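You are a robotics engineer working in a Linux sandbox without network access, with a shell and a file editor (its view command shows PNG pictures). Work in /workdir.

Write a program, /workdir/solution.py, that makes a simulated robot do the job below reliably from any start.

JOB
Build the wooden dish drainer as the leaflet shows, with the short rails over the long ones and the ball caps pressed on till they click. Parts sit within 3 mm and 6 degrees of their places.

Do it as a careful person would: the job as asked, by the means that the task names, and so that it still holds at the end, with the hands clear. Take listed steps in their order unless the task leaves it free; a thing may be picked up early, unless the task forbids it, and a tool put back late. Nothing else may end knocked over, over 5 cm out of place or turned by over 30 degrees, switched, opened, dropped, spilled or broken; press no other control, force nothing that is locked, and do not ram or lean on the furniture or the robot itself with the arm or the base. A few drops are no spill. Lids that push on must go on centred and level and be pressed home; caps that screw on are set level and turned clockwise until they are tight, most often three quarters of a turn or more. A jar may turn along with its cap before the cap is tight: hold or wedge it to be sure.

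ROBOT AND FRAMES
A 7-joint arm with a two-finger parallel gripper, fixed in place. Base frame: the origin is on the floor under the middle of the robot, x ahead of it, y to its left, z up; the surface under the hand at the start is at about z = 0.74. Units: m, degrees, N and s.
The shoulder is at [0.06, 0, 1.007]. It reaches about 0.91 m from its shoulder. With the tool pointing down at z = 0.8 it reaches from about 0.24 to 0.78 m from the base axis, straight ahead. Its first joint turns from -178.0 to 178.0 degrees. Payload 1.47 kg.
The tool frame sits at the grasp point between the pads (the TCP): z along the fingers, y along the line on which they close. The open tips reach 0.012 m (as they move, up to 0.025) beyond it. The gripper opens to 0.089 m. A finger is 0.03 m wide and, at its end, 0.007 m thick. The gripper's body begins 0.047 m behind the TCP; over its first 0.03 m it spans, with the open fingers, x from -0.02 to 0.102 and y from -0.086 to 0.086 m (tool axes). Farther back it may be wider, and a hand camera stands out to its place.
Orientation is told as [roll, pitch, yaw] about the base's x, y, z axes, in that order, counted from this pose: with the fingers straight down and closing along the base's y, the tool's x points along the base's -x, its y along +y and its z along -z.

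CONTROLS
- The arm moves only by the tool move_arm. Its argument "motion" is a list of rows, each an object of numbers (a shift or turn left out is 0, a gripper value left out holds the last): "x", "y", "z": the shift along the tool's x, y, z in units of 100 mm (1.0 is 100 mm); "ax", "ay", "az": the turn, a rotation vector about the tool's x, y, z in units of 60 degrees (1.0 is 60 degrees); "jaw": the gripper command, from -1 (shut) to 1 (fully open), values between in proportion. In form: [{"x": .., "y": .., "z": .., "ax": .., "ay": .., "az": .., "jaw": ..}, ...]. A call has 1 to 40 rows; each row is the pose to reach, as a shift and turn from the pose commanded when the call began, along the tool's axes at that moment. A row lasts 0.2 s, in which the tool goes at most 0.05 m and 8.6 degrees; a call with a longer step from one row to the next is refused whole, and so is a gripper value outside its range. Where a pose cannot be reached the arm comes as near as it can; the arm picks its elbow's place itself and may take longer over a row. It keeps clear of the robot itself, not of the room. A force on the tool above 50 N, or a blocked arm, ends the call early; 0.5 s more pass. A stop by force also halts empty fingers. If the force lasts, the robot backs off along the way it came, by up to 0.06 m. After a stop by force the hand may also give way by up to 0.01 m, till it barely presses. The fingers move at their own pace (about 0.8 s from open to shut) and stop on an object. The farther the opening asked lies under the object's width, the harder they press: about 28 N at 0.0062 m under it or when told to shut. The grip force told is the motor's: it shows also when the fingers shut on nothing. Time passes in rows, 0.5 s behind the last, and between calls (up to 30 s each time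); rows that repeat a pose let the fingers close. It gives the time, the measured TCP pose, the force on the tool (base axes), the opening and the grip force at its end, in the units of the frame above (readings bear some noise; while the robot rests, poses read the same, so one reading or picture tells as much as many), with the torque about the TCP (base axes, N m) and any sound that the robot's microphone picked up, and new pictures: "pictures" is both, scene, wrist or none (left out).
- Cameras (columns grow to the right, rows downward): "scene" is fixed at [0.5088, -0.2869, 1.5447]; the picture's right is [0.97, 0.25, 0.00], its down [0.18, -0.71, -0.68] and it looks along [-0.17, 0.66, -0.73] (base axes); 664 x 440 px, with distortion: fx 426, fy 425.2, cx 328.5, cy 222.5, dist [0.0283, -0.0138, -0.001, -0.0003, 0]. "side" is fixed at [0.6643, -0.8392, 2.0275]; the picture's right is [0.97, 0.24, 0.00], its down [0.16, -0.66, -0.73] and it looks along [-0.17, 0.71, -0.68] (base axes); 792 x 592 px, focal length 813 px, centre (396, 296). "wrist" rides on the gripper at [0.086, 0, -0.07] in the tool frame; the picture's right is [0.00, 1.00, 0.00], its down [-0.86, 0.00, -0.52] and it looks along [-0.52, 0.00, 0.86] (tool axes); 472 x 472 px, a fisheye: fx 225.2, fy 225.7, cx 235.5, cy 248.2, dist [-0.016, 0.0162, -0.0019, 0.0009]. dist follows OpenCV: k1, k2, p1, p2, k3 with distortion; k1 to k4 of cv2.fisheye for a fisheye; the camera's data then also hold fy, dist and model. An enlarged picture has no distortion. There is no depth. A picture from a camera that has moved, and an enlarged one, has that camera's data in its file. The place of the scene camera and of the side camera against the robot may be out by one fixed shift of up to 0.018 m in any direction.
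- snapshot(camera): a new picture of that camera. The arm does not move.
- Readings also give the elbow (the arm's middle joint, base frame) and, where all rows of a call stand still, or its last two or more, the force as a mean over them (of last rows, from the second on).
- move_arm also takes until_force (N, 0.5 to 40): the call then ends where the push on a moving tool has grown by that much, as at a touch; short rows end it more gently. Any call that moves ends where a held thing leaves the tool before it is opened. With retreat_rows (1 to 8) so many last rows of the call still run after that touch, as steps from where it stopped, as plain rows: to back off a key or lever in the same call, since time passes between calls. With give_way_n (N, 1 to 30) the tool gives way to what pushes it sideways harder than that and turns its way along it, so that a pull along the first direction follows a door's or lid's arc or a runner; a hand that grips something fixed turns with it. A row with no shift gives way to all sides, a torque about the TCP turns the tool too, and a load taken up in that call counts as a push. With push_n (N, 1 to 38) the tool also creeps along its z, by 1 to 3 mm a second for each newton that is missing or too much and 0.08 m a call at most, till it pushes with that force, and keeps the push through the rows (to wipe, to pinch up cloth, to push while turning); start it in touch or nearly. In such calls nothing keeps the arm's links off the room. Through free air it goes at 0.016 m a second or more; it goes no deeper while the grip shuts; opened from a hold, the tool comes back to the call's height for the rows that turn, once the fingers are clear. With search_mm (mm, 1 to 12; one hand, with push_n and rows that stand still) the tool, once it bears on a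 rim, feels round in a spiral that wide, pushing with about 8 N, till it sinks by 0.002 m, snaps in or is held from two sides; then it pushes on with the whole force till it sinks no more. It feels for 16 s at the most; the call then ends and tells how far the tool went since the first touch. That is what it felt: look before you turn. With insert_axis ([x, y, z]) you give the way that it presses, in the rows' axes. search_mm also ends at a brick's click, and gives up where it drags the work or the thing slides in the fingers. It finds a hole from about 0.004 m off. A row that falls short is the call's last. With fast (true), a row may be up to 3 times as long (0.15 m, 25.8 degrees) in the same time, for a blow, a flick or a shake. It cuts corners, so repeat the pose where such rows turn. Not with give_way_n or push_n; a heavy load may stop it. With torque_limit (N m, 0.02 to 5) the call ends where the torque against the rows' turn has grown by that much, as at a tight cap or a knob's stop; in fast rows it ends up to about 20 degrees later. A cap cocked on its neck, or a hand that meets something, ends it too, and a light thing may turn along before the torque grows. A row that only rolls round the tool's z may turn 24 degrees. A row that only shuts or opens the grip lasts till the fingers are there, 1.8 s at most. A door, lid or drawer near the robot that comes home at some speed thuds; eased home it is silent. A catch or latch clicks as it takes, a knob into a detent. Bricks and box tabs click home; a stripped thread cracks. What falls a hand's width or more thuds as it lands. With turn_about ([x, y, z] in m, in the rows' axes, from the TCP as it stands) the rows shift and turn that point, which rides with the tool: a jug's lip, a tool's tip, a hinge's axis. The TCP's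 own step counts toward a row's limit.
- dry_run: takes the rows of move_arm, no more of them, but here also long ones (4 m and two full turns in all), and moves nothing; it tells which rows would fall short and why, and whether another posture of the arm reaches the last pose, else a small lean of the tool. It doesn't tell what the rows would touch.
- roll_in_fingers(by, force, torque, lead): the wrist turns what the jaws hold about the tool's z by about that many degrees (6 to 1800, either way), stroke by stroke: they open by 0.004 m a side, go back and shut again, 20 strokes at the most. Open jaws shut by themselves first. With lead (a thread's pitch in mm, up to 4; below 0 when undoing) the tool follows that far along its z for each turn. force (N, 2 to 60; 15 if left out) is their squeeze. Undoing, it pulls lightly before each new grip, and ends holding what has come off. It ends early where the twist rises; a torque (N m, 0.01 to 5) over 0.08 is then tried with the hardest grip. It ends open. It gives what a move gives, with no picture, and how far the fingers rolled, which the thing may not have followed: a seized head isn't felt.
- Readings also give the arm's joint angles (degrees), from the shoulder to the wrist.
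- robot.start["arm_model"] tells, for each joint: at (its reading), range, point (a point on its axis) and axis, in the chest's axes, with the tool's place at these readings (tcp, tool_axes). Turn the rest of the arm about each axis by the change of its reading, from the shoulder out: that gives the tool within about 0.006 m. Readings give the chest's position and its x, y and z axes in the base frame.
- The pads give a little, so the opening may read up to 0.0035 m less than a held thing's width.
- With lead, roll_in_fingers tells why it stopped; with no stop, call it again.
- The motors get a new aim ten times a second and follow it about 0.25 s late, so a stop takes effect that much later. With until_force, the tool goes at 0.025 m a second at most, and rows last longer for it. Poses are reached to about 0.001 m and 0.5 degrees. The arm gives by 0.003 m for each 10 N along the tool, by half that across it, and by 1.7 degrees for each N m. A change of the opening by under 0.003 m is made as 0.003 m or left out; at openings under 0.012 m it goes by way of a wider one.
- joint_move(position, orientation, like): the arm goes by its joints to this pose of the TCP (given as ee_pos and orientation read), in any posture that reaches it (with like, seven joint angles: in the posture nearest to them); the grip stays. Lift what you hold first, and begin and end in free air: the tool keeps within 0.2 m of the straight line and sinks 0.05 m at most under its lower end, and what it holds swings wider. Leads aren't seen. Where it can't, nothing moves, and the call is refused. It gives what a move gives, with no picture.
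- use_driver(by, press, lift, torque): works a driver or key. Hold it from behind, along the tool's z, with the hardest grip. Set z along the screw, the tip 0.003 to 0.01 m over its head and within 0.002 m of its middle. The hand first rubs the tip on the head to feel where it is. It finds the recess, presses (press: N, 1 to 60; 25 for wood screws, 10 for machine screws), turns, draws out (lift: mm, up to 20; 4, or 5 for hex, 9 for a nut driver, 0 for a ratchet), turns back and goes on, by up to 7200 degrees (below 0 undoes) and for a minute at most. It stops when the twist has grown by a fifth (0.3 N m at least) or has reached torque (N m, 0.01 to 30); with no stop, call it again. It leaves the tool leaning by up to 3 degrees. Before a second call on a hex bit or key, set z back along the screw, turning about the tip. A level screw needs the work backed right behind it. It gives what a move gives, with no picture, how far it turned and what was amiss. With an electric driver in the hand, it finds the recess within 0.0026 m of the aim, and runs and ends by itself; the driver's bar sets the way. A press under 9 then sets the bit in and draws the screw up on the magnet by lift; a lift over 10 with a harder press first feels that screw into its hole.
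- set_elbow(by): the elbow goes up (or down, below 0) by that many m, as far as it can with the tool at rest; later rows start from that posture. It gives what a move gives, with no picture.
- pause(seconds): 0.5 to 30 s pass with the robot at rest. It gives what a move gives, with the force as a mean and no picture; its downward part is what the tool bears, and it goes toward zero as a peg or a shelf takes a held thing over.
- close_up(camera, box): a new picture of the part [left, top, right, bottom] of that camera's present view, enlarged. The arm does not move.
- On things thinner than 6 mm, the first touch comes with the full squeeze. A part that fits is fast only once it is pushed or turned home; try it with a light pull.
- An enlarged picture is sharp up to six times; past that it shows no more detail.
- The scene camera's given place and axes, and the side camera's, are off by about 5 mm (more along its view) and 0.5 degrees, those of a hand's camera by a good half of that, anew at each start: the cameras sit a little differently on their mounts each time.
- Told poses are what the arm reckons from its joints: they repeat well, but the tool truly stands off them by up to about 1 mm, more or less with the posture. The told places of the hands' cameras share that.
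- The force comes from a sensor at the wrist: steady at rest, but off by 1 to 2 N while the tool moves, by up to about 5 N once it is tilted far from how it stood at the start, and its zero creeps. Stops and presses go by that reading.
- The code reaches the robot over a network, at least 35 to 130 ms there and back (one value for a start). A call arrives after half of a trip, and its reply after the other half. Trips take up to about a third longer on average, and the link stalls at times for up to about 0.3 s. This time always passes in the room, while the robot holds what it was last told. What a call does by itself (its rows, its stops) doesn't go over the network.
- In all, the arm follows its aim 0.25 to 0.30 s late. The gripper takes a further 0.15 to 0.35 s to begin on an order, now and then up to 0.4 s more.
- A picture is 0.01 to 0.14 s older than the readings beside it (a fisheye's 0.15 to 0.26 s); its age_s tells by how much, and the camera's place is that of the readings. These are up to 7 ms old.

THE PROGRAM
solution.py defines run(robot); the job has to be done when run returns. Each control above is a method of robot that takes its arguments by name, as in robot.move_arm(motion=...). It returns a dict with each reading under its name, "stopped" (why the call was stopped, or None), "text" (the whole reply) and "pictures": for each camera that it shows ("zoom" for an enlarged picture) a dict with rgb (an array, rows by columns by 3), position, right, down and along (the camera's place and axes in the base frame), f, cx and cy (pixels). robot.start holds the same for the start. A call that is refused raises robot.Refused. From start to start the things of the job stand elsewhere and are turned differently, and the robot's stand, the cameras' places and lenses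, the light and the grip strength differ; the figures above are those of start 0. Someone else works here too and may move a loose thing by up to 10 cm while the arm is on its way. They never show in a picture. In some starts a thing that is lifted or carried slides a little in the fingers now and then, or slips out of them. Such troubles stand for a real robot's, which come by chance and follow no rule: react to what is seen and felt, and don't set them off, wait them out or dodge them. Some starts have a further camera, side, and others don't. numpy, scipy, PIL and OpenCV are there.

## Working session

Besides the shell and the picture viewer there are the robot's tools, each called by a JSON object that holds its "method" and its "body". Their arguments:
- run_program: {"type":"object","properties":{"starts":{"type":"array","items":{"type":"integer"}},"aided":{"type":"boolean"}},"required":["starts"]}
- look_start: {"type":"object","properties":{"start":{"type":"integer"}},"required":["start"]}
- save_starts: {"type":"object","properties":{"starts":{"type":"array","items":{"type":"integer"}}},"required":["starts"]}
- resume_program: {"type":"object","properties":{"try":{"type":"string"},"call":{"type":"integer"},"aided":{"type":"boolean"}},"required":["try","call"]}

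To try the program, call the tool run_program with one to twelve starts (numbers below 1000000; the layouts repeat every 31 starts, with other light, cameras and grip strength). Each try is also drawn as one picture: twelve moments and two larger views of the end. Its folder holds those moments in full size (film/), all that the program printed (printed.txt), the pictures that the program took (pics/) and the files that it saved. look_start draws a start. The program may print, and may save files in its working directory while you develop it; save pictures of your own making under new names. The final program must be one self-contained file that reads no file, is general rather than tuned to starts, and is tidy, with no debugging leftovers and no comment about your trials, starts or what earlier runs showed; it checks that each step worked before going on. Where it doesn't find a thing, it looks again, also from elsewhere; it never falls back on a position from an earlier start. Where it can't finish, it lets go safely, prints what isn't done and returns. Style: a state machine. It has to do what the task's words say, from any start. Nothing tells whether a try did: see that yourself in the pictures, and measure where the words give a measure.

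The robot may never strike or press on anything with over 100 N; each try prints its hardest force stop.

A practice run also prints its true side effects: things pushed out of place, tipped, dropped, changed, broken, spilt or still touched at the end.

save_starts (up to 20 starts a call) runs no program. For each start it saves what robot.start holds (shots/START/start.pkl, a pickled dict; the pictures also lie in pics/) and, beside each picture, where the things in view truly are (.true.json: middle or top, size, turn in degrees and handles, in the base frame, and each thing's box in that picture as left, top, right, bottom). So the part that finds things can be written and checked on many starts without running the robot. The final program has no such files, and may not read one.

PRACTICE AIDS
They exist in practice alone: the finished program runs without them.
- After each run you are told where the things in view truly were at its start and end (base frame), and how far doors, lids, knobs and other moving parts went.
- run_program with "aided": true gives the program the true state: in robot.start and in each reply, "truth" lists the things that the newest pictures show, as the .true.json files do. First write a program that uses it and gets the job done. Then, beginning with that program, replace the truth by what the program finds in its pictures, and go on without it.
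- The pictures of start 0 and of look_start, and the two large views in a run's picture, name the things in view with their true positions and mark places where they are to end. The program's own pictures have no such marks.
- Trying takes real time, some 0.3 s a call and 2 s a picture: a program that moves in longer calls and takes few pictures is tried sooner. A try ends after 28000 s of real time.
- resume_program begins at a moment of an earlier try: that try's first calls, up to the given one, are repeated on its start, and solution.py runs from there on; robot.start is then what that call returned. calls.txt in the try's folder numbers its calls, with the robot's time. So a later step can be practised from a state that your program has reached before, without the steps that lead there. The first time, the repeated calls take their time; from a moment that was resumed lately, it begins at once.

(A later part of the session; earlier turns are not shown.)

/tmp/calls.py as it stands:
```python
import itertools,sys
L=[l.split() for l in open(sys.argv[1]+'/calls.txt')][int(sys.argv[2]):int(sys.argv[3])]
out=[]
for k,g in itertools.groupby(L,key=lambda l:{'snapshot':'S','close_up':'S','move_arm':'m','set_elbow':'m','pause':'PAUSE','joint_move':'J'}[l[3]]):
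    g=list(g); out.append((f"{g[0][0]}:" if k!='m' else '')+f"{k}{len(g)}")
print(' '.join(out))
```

View /tmp/a.jpg

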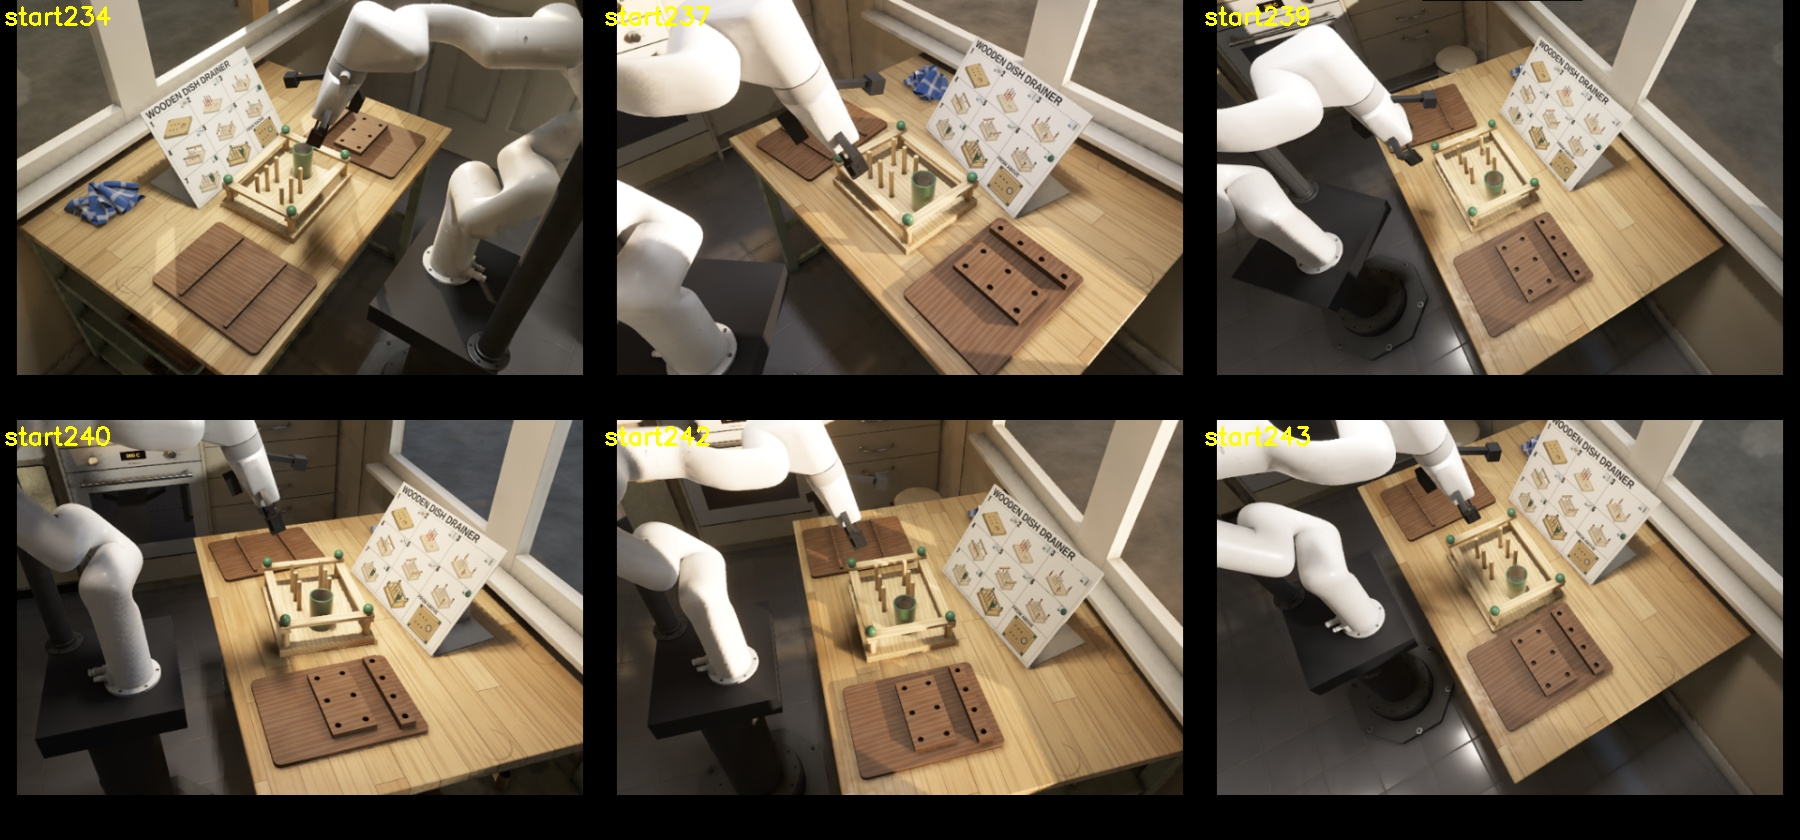

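```bash
cd /workdir; grep -n "def is_astray" -A40 solution.py; python3 /tmp/calls.py runs/061_start237 75 110; echo; python3 /tmp/calls.py runs/061_start237 515 540; echo; python3 /tmp/calls.py runs/061_start243 285 330; ls runs/061_start237 runs/061_start237/pics | tail -20
```

```text
1862:    def is_astray(self, part, views):
1863-        """Whether views speak against a part being in its seat."""
1864-        fit = self.fit_part(part, views, [1, 1, 2, 1, 1, 0], (0.003, 0.0015))
1865-        return fit.in_sight > 30 and (fit.share < 0.25 or np.hypot(*fit.change[:2]) > 3 or fit.change[2] > 3)
1866-
1867-    def fit_load(self, views):
1868-        """How the load sits in the hand: as it was taken, unless a slide explains the pictures clearly better."""
1869-        part, tool = self.pilot.load, self.arm.pose
1870-        part.pose = tool @ self.pilot.grip
1871-        stayed = self.fit_part(part, views, [0.5, 0.5, 0.5, 0.3, 0.3, 0.3], (0.0015, 0.0008), tool)
1872-        swing = 0 if part.kind is CAP else 0.45 / part.kind.length
1873-        slides = {(x, 0, z, 0, pitch, 0) for z in (0, 4, 8)
1874-                  for x, pitch in ((0, 0), (4, 0), (-4, 0), (0, swing), (0, -swing))}
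1875-        slid = max((self.fit_part(part, views, [2, 0.5, 2, 0.3, swing / 2, 0.3], (0.003, 0.0015, 0.0008), tool,
1876-                                  tool.nudged(np.array(slide)) @ self.pilot.grip) for slide in slides),
1877-                   key=lambda fit: fit.support)
1878-        has_slid = slid.support > 1.15 * stayed.support + 4 and slid.share > 1.15 * stayed.share
1879-        return slid if has_slid else stayed
1880-
1881-    def target(self, seat, views):
1882-        """Where a seat is, and whether it shows clearly.
1883-
1884-        The pot's seat follows the rim of the recess, and a cap's the tip of its pin.
1885-        """
1886-        pose = self.world.board.pose @ seat.pose
1887-        if seat.kind is POT:
1888-            fit = Fit(lambda eye: RECESS_EDGES, pose, self.screen(views), [2, 2, 0, 0, 0, 0], (0.003, 0.002, 0.001))
1889-            return (fit.pose, True) if fit.share > 0.4 else (pose, False)
1890-        if seat.kind is CAP:
1891-            post = min((part for part in self.world.parts if part.kind is POST),
1892-                       key=lambda part: np.linalg.norm(part.middle - pose.p))
1893-            starts = [post.pose] + [post.pose.shifted(0.002 * level(angle)) for angle in range(0, 360, 45)]
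1894-            fit = max((self.fit_part(post, views, [0.5, 0.5, 0, 1, 1, 0], (0.002, 0.001, 0.0006), start=start)
1895-                       for start in starts), key=lambda fit: fit.share - 20 * fit.pose.gap_to(post.pose)[0])
1896-            if fit.share > 0.35:
1897-                pose = Pose(at_height(fit.pose(POST.height * Z), pose.p[2]), pose.R)
1898-            return pose, fit.share > 0.45
1899-        return pose, True
1900-
1901-    def clues(self, views, *sought):
1902-        low, decoys = self.world.low_solids(), self.world.decoys(*sought)
76:S2 m5 83:PAUSE2 m2 87:S1 m1 89:S1 m1 91:S1 m1 93:S2 m1 96:S2 m1 99:S2 m1 102:S2 m7

m2 518:S3 m5 526:S2 m2 530:S1 m2 533:S1 m1 535:S1 m1

286:S3 m1 290:S2 m1 293:S2 m1 296:S2 m3 301:S2 303:PAUSE1 m3 307:S2 m1 310:S2 m1 313:S2 315:PAUSE1 m2 318:S1 m2 321:S1 m2 324:S1 m1 326:S2 m1 329:S2
558_wrist.json
558_wrist.png
559_zoom.json
559_zoom.png
565_wrist.json
565_wrist.png
566_zoom.json
566_zoom.png
567_zoom.json
567_zoom.png
574_wrist.json
574_wrist.png
575_zoom.json
575_zoom.png
578_wrist.json
578_wrist.png
581_wrist.json
581_wrist.png
583_wrist.json
583_wrist.png
```

```bash
cd /workdir; python3 - <<'E'
import numpy as np
b=np.array([0.419,0.45]);a=np.radians(-46)
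R=np.array([[np.cos(a),np.sin(a)],[-np.sin(a),np.cos(a)]])
for p in [(0.401,0.616),(0.584,0.426),(0.254,0.474),(0.437,0.285),(0.346,0.38),(0.511,0.355),(0.493,0.522),(0.328,0.545),(0.468,0.399),(0.417,0.51),(0.329,0.485),(0.39,0.422),(0.386,0.541),(0.447,0.478),(0.36,0.454)]:
    print(np.round(R@(np.array(p)-b)*1000,1))
E
cat /tmp/m.py; ls dev
```

```text
[-131.9  102.4]
[131.9 102. ]
[-131.9 -102. ]
[ 131.2 -101.7]
[  -0.4 -101.1]
[132.2   0.2]
[ -0.4 103.2]
[-131.6    0.5]
[70.7 -0.2]
[-44.5  40.2]
[-87.7 -40.4]
[ -0.  -40.3]
[-88.4  39.5]
[-0.7 39.6]
[-43.9 -39.7]
import sys
exec(open('/workdir/dev/off.py').read())
d=sys.argv[1]; a,b=int(sys.argv[2]),int(sys.argv[3]); want=sys.argv[4] if len(sys.argv)>4 else 'wrist'
pm=picmap(d); ims=[]
for c in sorted(pm):
    if a<=c<=b and want in pm[c]:
        im=cv2.resize(cv2.imread(pm[c] if pm[c].endswith('png') else pm[c]+'.png') if '/' in pm[c] else cv2.imread(d+'/pics/'+pm[c].replace('.json','').replace('.png','')+'.png'),(260,260)); cv2.putText(im,str(c),(4,20),0,.7,(0,255,255),2); ims.append(im)
while len(ims)%7: ims.append(0*ims[0])
cv2.imwrite('/tmp/a.jpg',np.vstack([np.hstack(ims[i:i+7]) for i in range(0,len(ims),7)]))
base.py
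bench.pkl
bench.py
bench2.py
bench_make.py
bench_raw.py
bench_show.py
build.sh
capviews.pkl
cases.py
dbg.py
e1.py
e10.py
e11.py
e12.py
e13.py
e14.py
e2.py
e3.py
e4.py
e5.py
e6.py
e7.py
e8.py
e9.py
ed.py
ends.py
final.py
final.sh
first_states.pkl
fits.py
leaflets.pkl
lint.py
load.py
meas1.py
meas2.py
off.py
par.sh
r_state.py
resume.py
s0_head.py
s1_geom.py
s2_view.py
s3_edges.py
s4_arm.py
s5_things.py
s6_pilot.py
s7_eyes.py
s8_job.py
show.sh
slides.py
st.py
stop1.py
story.sh
sum.sh
t1.py
t10.py
t11.py
t12.py
t13.py
t14.py
t15.py
t16.py
t17.py
t2.py
t20.py
t21.py
t3.py
t4.py
t40.py
t41.py
t42.py
t43.py
t44.py
t5.py
t50.py
t51.py
t52.py
t6.py
t60.py
t61.py
t62.py
t63.py
t64.py
t65.py
t66.py
t67.py
t68.py
t7.py
t8.py
t9.py
x_ball.py
x_search.py
xstop4.py
xstopcap.py
```

```bash
cd /workdir; cat dev/t63.py | head -70; sed -n 1,60p dev/off.py; python3 - <<'E'
import cv2,numpy as np
d='runs/061_start237/pics/'
ims=[cv2.resize(cv2.imread(d+f'{n}_wrist.png'),(640,640),interpolation=cv2.INTER_CUBIC) for n in (578,581,583)]
cv2.imwrite('/tmp/a.jpg',np.hstack(ims))
E
```

```text
# offline: cap alignments of a tidy run
src=open('/workdir/dev/t60.py').read(); exec(src[:src.index("if __name__=='__main__':\n    d=")])
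d='/workdir/runs/059_start227'
pm=sorted(picmap(d))[:10]
w=World(); w.board.pose=Pose.flat(.531,.138,BOARD_TOP,-98); pl=Pilot(FakeArm(),w); e=mkeyes(pl,w,np.zeros(6))
vs=[view(d,c,np.zeros(6)) for c in pm[1:]]; e.calibrate(vs); print(e.fix,w.board.pose.p,w.board.pose.yaw,e.agreement(vs[3:]))
w.leaflet=e.find_leaflet(vs[:3])
for s in SEATS[:14]:
    p=Part(s.kind,w.board.pose@s.pose,w.board); p.seat=s; w.parts.append(p)
B0=w.board.pose; seat=SEATS[14]; ims=[]
def vw(c):
    v=View(callpic(d,c),e.fix); tool=v.told@MOUNT.inverse(); v.hand=[b.moved(tool) for b in hand_boxes(.026)]; v.load=[]; v.tool=tool; return v
for c in (326,402,433,464,551,602,633,769):
    views=[vw(c+k) for k in range(3)]; tool=views[0].tool
    w.move(w.board,B0); ok=e.track(w.board,views); db=(w.board.pose.p-B0.p)*1000
    post=w.parts[6]
    fit=e.fit_part(post,views,[0.5,0.5,0,1,1,0],(0.002,0.001,0.0006))
    tip=fit.pose(POST.height*Z); nom=(B0@SEATS[6].pose)(POST.height*Z)
    print(c,'tool',tool.p.round(4),'lean',angle_between(tool.R[:,2],-Z).round(1),'board',ok,db.round(2),round(w.board.pose.yaw-B0.yaw,2),'pin',((tip-nom)*1000).round(2),fit.support,round(fit.share,2))
    v=views[1]; im=cv2.resize(np.clip(v.rgb[...,::-1]*1.6,0,255).astype(np.uint8),(470,470),interpolation=cv2.INTER_CUBIC); k=470/v.width
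    E=POST.edges(fit.pose.inverse()(v.eye)); ins,seen,pts=observe_edges(v,place_edges(E,fit.pose),.0006)
    for u,s_,i in zip((v.project(fit.pose(E[:,:3]))+.5)*k,seen,ins):
        if i: cv2.circle(im,(int(u[0]),int(u[1])),1,(0,255,255) if s_ else (0,0,255),-1)
    cv2.putText(im,str(c),(4,20),0,.7,(0,255,255),2); ims.append(im)
cv2.imwrite('/tmp/a.jpg',np.vstack([np.hstack(ims[i:i+4]) for i in range(0,len(ims),4)]),[1,92])
import pickle,sys,glob
sys.path.insert(0,'/workdir')
from mont import mont
for f in sorted(glob.glob('/workdir/dev/s[0-9]*.py')): exec(compile(open(f).read(),f,'exec'))
dbg=lambda *a:None
dbg_fit=dbg
def rect(v,pose,xr,yr,res,grid=0.02):
    u,w=np.meshgrid(np.arange(*xr,res),np.arange(yr[1],yr[0],-res))
    im=np.nan_to_num(v.sample(pose(np.stack([u,w,0*u],-1))))[...,::-1].astype(np.uint8).copy()
    if grid:
        ov=im.copy()
        for g in np.arange(np.ceil(xr[0]/grid)*grid,xr[1],grid):
            k=int(round((g-xr[0])/res)); cv2.line(ov,(k,0),(k,9999),(255,128,0),1); cv2.putText(im,f'{g*1000:.0f}',(k,10),0,.33,(0,255,255)); cv2.putText(ov,f'{g*1000:.0f}',(k,10),0,.33,(0,255,255))
        for g in np.arange(np.ceil(yr[0]/grid)*grid,yr[1],grid):
            k=int(round((yr[1]-g)/res)); cv2.line(ov,(0,k),(9999,k),(255,128,0),1); cv2.putText(im,f'{g*1000:.0f}',(0,k),0,.33,(0,255,255)); cv2.putText(ov,f'{g*1000:.0f}',(0,k),0,.33,(0,255,255))
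        im=cv2.addWeighted(im,.65,ov,.35,0)
    return im
def truth(r,name): return [t for t in r['truth'] if name in t['name']]
def draw(v,edges,pose=None,scale=2,col=(0,0,255),im=None):
    if im is None: im=cv2.resize(v.rgb[...,::-1].astype(np.uint8),None,fx=scale,fy=scale,interpolation=cv2.INTER_CUBIC)
    P=edges[:,:3] if pose is None else pose(edges[:,:3])
    for u in (v.project(P)+.5)*scale-.5:
        if np.all(np.abs(u)<5000): cv2.circle(im,(int(u[0]*16),int(u[1]*16)),16,col,-1,cv2.LINE_AA,4)
    return im
import json
def loadpic(path):
    j=json.load(open(path+'.json')); j['rgb']=cv2.imread(path+'.png')[...,::-1]; return j
import os,functools
@functools.lru_cache(None)
def picmap(d):
    calls=[int(l.split()[0]) for l in open(d+'/calls.txt') if 'snapshot' in l or 'close_up' in l]
    files=sorted((f[:-4] for f in os.listdir(d+'/pics') if f.endswith('.png') and not f.startswith('000')),key=lambda f:int(f.split('_')[0]))
    return dict(zip(calls,files))
def callpic(d,n): return loadpic(d+'/pics/'+picmap(d)[n])
```

View /tmp/a.jpg

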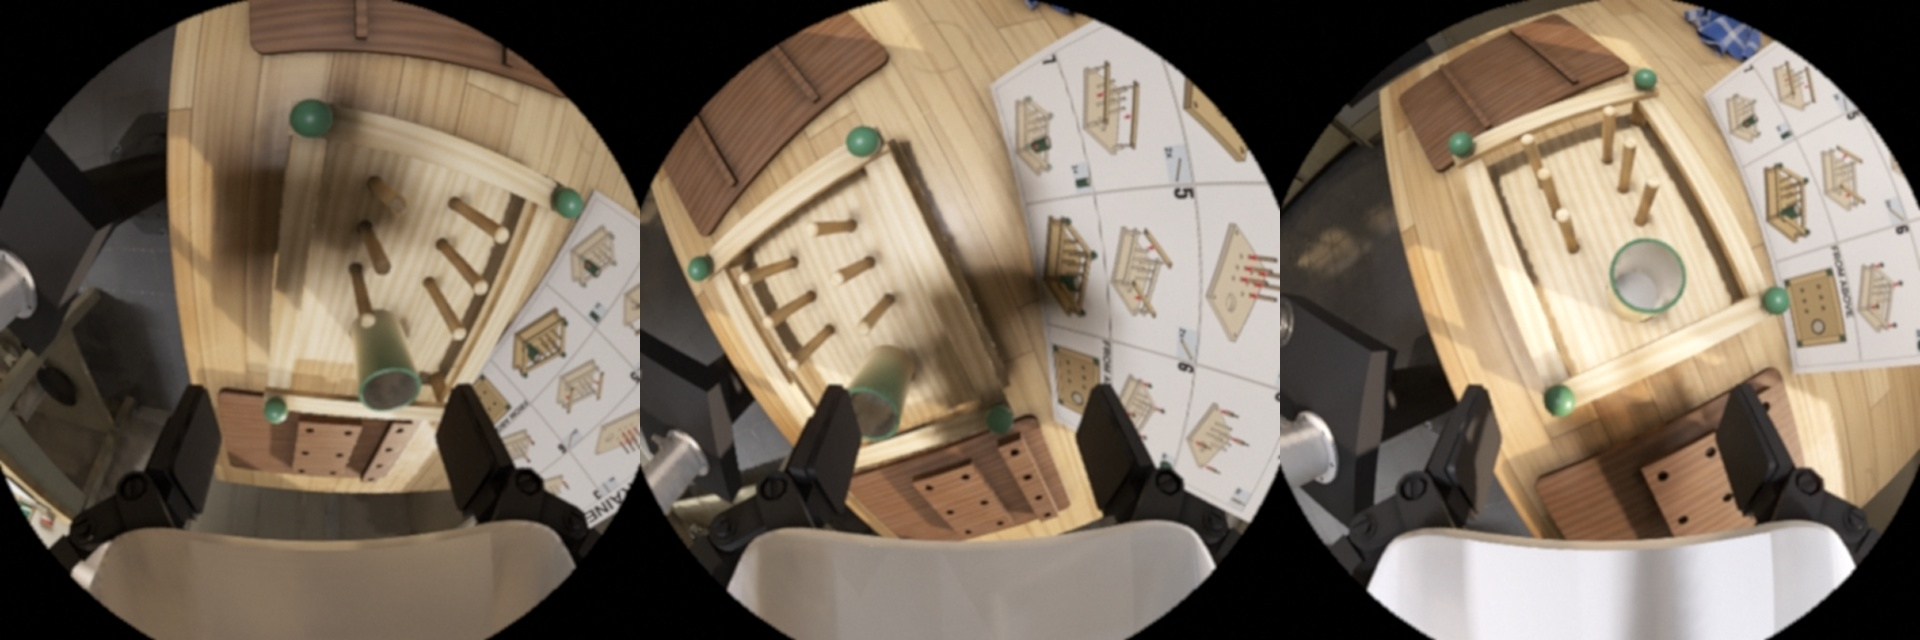

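```bash
cd /workdir; cat dev/t60.py | head -50; sed -n '/def track/,/def is_astray/p' dev/s7_eyes.py | head -150; grep -n "is_astray" dev/s*.py; cat dev/final.sh
```

```text
# offline: calibration and pot fits of a tidy run
exec(open('/workdir/dev/fits.py').read())
src=open('/workdir/dev/load.py').read(); exec(src[src.index('class FakeArm'):])
src=open('/workdir/dev/t21.py').read(); exec(src[src.index('dbg_truth='):src.index('def job')])
def setup(d,board):
    w=World(); w.board.pose=Pose.flat(board[0],board[1],BOARD_TOP,board[2]); pl=Pilot(FakeArm(),w); e=mkeyes(pl,w,np.zeros(6))
    vs=[view(d,c,np.zeros(6)) for c in (5,7,9,11,12,14,15,17,18)]
    v3=view(d,3,np.zeros(6)); s,fit=e.find_base(w.board,[v3],w.board.pose.p,.12); w.board.pose=fit.pose
    e.unscreen(vs); e.calibrate(vs); w.leaflet=e.find_leaflet(vs[:3])
    for t in (w.peg_tray,w.rail_tray):
        s,fit=e.find_base(t,vs[:3],w.board.pose.p,.5); t.pose=fit.pose
    return w,e,vs
if __name__=='__main__':
    d='/workdir/runs/058_start247'
    w,e,vs=setup(d,(.425,-.057,-88)); print(e.fix,w.board.pose.p,w.board.pose.yaw,w.peg_tray.pose.p)
    for v in vs:
        f=Fit(lambda eye:BOARD_EDGES,w.board.pose,[v],[1,1,0,0,0,.2],(.002,.001)); print(f.change.round(2),f.support,round(f.share,2))
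    pot=Part(POT,Pose((.320,-.425,.752)),status=ROUGH); w.parts.append(pot)
    dbg=lambda *a: print('   ',a[0],*a[2:]) if a[0]=='measure' else None
    ims=[]
    for calls in ((607,610,613),(624,627,631),(642,645,648),(659,662,665),(675,679,682),(694,697,700),(710,714,718),(727,730,734)):
        views=[view(d,c+k,e.fix) for c in calls for k in range(2)]
        pot.pose=Pose((.320,-.425,.752))
        f=e.fit_part(pot,views,[3,3,0,0,0,0],(.003,.0015,.001))
        print(calls,'true fit',f.change.round(1),f.support,round(f.share,2))
        g=e.measure(pot,views); print('   ->',g and (g.merit,g.middle.round(4),g.pose.R[:,2].round(2)))
        for v in views[1::2]:
            im=cv2.resize(v.rgb[...,::-1].astype(np.uint8),(400,400)); k=400/v.width
            E=POT.edges(f.pose.inverse()(v.eye)); ins,seen,pts=observe_edges(v,place_edges(E,f.pose),.001)
            for u,s_,i in zip(v.project(f.pose(E[:,:3]))*k,seen,ins):
                if i: cv2.circle(im,(int(u[0]),int(u[1])),1,(0,255,255) if s_ else (0,0,255),-1)
            ims.append(im)
    ims=ims[:12]
    cv2.imwrite('/tmp/a.jpg',np.vstack([np.hstack(ims[i:i+4]) for i in range(0,len(ims),4)]))
    def track(self, base, views):
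        """Brings the pose of the board or a tray up to date. False if the views speak against it being there."""
        views = [view for view in views if np.linalg.norm((view.eye - base.pose.p)[:2]) < 0.33]
        if not views:
            return True
        edges = self.world.edges(base, shaded=True)
        sought = [part for part in self.world.parts if part.base is base and base is not self.world.board]

        def settled(pose):
            return Fit(lambda eye: edges, pose, self.screen(views, *sought), [1, 1, 0, 0, 0, 0.2], (0.002, 0.001))

        fit = settled(base.pose)
        if fit.in_sight < 60:
            return True
        rivals = [Fit(lambda eye: edges, base.pose, views, [8, 8, 0, 0, 0, 3], (0.005, 0.002, 0.001))]
        if rivals[0].share < 0.45:
            _, found = self.find_base(base, views, base.pose.p, 0.13, base.pose.yaw + np.arange(-60, 61, 3))
            rivals.append(settled(found.pose))
        for rival in rivals:
            if rival.share > 0.22 and rival.support > max(50, 1.25 * fit.support + 10):
                fit = rival
        dbg(base.name, (base.pose.inverse() @ fit.pose).p * 1000, wrap(fit.pose.yaw - base.pose.yaw), fit.support, fit.share)
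        if fit.share > 0.22:
            self.world.move(base, fit.pose)
        return fit.share > 0.22

    def fit_part(self, part, views, spread, reaches, frame=None, start=None):
        return Fit(part.kind.edges, start or part.pose, self.screen(views, part), spread, reaches, frame)

    def is_astray(self, part, views):
dev/s7_eyes.py:350:    def is_astray(self, part, views):
dev/s8_job.py:449:        astray = [part for part in world.parts if part.seat and self.eyes.is_astray(part, views)]
#!/bin/bash
cd /workdir; python3 dev/final.py "$@" && python3 dev/lint.py ${1:-solution.py}
```

```bash
cd /workdir; sed -n 1,200p dev/t68.py | head -50; sed -n '/^def view/,/^def job/p' dev/t21.py; sed -n '/^class Fit/,/^def /p' dev/s3_edges.py | head -110; sed -n '/def screen/,/def track/p' dev/s7_eyes.py | head -60; tail -n 8 runs/061_start237/calls.txt | cut -c1-200
```

```text
# offline: tracker + pin on all recorded cap alignments, board unmoved
src=open('/workdir/dev/t65.py').read(); exec(src[:src.index("V={'v0'")])
def job(r):
    global dbg,dbg_fit
    w,e=world(r); B=w.board.pose; out=[]; C=np.array([(x,y,0) for x,y in CORNER_HOLES])
    for c,k in r['aligns']:
        views=[vw(r,c+i,.026) for i in range(3)]; log=[]
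        dbg=lambda *a: log.append(a); dbg_fit=lambda t,p,v,f: log.append((t,f.share))
        w.move(w.board,B); ref=e.target(SEATS[14+k],views); ref=ref[0] if isinstance(ref,tuple) else ref
        ok=e.track(w.board,views); err=np.linalg.norm(w.board.pose(C)-B(C),axis=1)[k]*1000
        t=e.target(SEATS[14+k],views); t=t[0] if isinstance(t,tuple) else t
        out.append((err,np.linalg.norm(t.p-ref.p)*1000,log[-1][1],any(l[0]=='found' for l in log),ok,r['d'][-12:],c,[l[-2:] for l in log if l[0]=='board']))
    return out
if __name__=='__main__':
    from multiprocessing import Pool
    R=[r for r in pickle.load(open('/workdir/dev/capviews.pkl','rb')) if r['d'].split('/')[-1]>'032']
    with Pool(2) as p: O=[o for x in p.imap(job,R) for o in x]
    E=np.array([o[:5] for o in O],float); print(len(E),'board',np.percentile(E[:,0],[50,90,97,100]).round(2),'pin',np.percentile(E[:,1],[50,90,97,100]).round(2),'share',np.percentile(E[:,2],[0,3,10,50]).round(2),'searched',E[:,3].sum(),'ok',E[:,4].sum())
    for o in O:
        if o[0]>2.2 or o[1]>.5 or o[2]<.5: print(np.round(o[:3],2),*o[3:])
def view(d,n,fix):
    v=View(callpic(d,n),np.array(fix)); tool=v.told@MOUNT.inverse(); v.hand=[b.moved(tool) for b in hand_boxes(FULL_GAP)]; v.load=[]; return v
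def job(a):
class Fit:
    """Fits an edge model to pictures.

    `model(eye)` gives the edges in the thing's frame; `spread` is how far (mm, degrees) the pose may be off
    along and about the axes of `frame` (by default its own), with 0 for what is known.
    """

    def __init__(self, model, pose, views, spread, reaches, frame=None):
        spread = np.array(spread, float)
        free = spread > 0
        frame = pose if frame is None else frame
        mount = frame.inverse() @ pose
        change = np.zeros(6)

        def posed(values):
            change[free] = values
            return frame.nudged(change) @ mount

        def errors(values):
            guess = posed(values)
            return np.concatenate([edge_errors(view.eye, rays, place_edges(edges, guess)) / noise
                                   for view, edges, rays, noise in self.sightings])

        values = np.zeros(free.sum())
        for reach in reaches:
            self.pose = posed(values)
            self.in_sight = self._observe(model, views, reach)
            for _ in range(4):
                now = errors(values)
                slopes = np.array([errors(values + 0.01 * d) - now for d in np.eye(len(values))]).T / 0.01
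                weights = 1 / (1 + (now / 1.5) ** 2) / 4
                stiffness = slopes.T @ (slopes * weights[:, None]) + np.diag(spread[free] ** -2.0)
                values = values - np.linalg.solve(stiffness, slopes.T @ (weights * now) + values / spread[free] ** 2)
        self.pose = posed(values)
        self.change = change
        self.doubt = np.zeros(6)
        self.doubt[free] = np.sqrt(np.diag(np.linalg.inv(stiffness)))
        self.support = int(np.sum(np.abs(errors(values)) < 2))
        self.share = self.support / max(self.in_sight, 12)

    def _observe(self, model, views, reach):
        self.sightings, total = [], 0
        for view in views:
            edges = model(self.pose.inverse()(view.eye))
            in_sight, seen, points = observe_edges(view, place_edges(edges, self.pose), reach)
            noise = 1000 * np.maximum(view.pixel_size(points[seen]) * 0.3, max(reach / 8, 0.00012))
            self.sightings.append((view, edges[seen], unit(points[seen] - view.eye), noise))
            total += in_sight.sum()
        return total
    def screen(self, views, *sought):
        """Tells views what stands in their way, leaving out the parts that are being looked for."""
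        solids = self.world.solids(self.pilot.load, *sought)
        for view in views:
            view.screens = solids + (view.hand if self.pilot.load in sought else view.hand + view.load)
        return views

    @staticmethod
    def unscreen(views):
        """Makes views forget what stands on the table."""
        for view in views:
            view.screens = view.hand + view.load
        return views

    def _view(self, picture):
        view = View(picture, self.fix)
        boxes = [box.moved(self.arm.pose) for box in self.pilot.carried_boxes()]
        count = len(hand_boxes(0.0))
        view.hand, view.load = boxes[:count], boxes[count:]
        return self.screen([view])[0]

    def wide(self):
        return self._view(self.robot.snapshot(camera="wrist")["pictures"]["wrist"])

    def close(self, wide, points, margin):
        """An enlarged picture of the part of a wide view that shows some points."""
        pixels = wide.project(points)
        low, high = pixels.min(0), pixels.max(0)
        half = np.clip((high - low).max() / 2 + margin / wide.pixel_size(np.mean(points, 0)), 40, 115)
        middle = np.clip((low + high) / 2, half + 1, wide.width - half - 1)
        box = [float(value) for value in (*(middle - half), *(middle + half))]
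        return self._view(self.robot.close_up(camera="wrist", box=box)["pictures"]["zoom"])

    def look(self, margin, *groups):
        """A wide view, and a close one of each group of points."""
        wide = self.wide()
        return [wide] + [self.close(wide, np.array(points), margin) for points in groups]

    def aimed_at(self, target, twist, lean, distance, above=0.0, aside=0.0):
        """The tool pose that shows a target from a distance, some degrees above and beside the picture's middle."""
        axes = tool_axes(bearing(target - self.arm.shoulder) + twist, lean)
        return Pose(target - axes @ self.mount(distance * turn(X, above) @ turn(Y, aside) @ Z), axes)

    def vantage(self, target, earlier, distance, sought):
        """A pose with a clear sight of a target, from a side unlike those of `earlier` views; or else one high up."""
        pilot = self.pilot
        cloud, relief = skin(pilot.carried_boxes() + hand_boxes(FULL_GAP)), self.world.relief(pilot.load)
        screens = [box for box in self.world.solids(pilot.load, sought) if 0.002 < box.distance(target) < 0.2]
        rim = target + 0.012 * np.vstack([np.eye(3), -np.eye(3)[:2]])
        best, choice = np.inf, self.arm.overlook(bearing(target - self.arm.shoulder) + 15 * (len(earlier) % 3 - 1))
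        samples = self.rng.uniform([-140, -15, 0, 0, -25], [140, 35, 1, 30, 25], (400, 5))
        for twist, lean, further, above, aside in samples:
            pose = self.aimed_at(target, twist, lean, distance + 0.15 * further ** 2, above, aside)
            eye = pose(self.mount.p)
            apart = min([angle_between(eye - target, view.eye - target) for view in earlier], default=60)
            cost = (max(0, 60 - apart) ** 2 / 500 + 1.5 * further ** 2 + np.hypot(above, aside) / 40
                    + max(0, 30 - angle_between(eye - target, Z)) / 30 + self.arm.aim.gap_to(pose)[1] / 120)
            if cost < best and self.arm.posture(pose).easy and relief.headroom(pose(cloud)) > pilot.HEADROOM:
                load = [box.moved(pose) for box in pilot.load_boxes()]
                cost += 8 * np.mean(np.any([box.hides(eye, rim) for box in screens + load], 0))
529 978.6 s move_arm
530 978.7 s snapshot
531 979.7 s set_elbow
532 982.6 s move_arm
533 982.8 s snapshot
534 985.8 s move_arm
535 985.9 s snapshot
536 991.2 s move_arm
```

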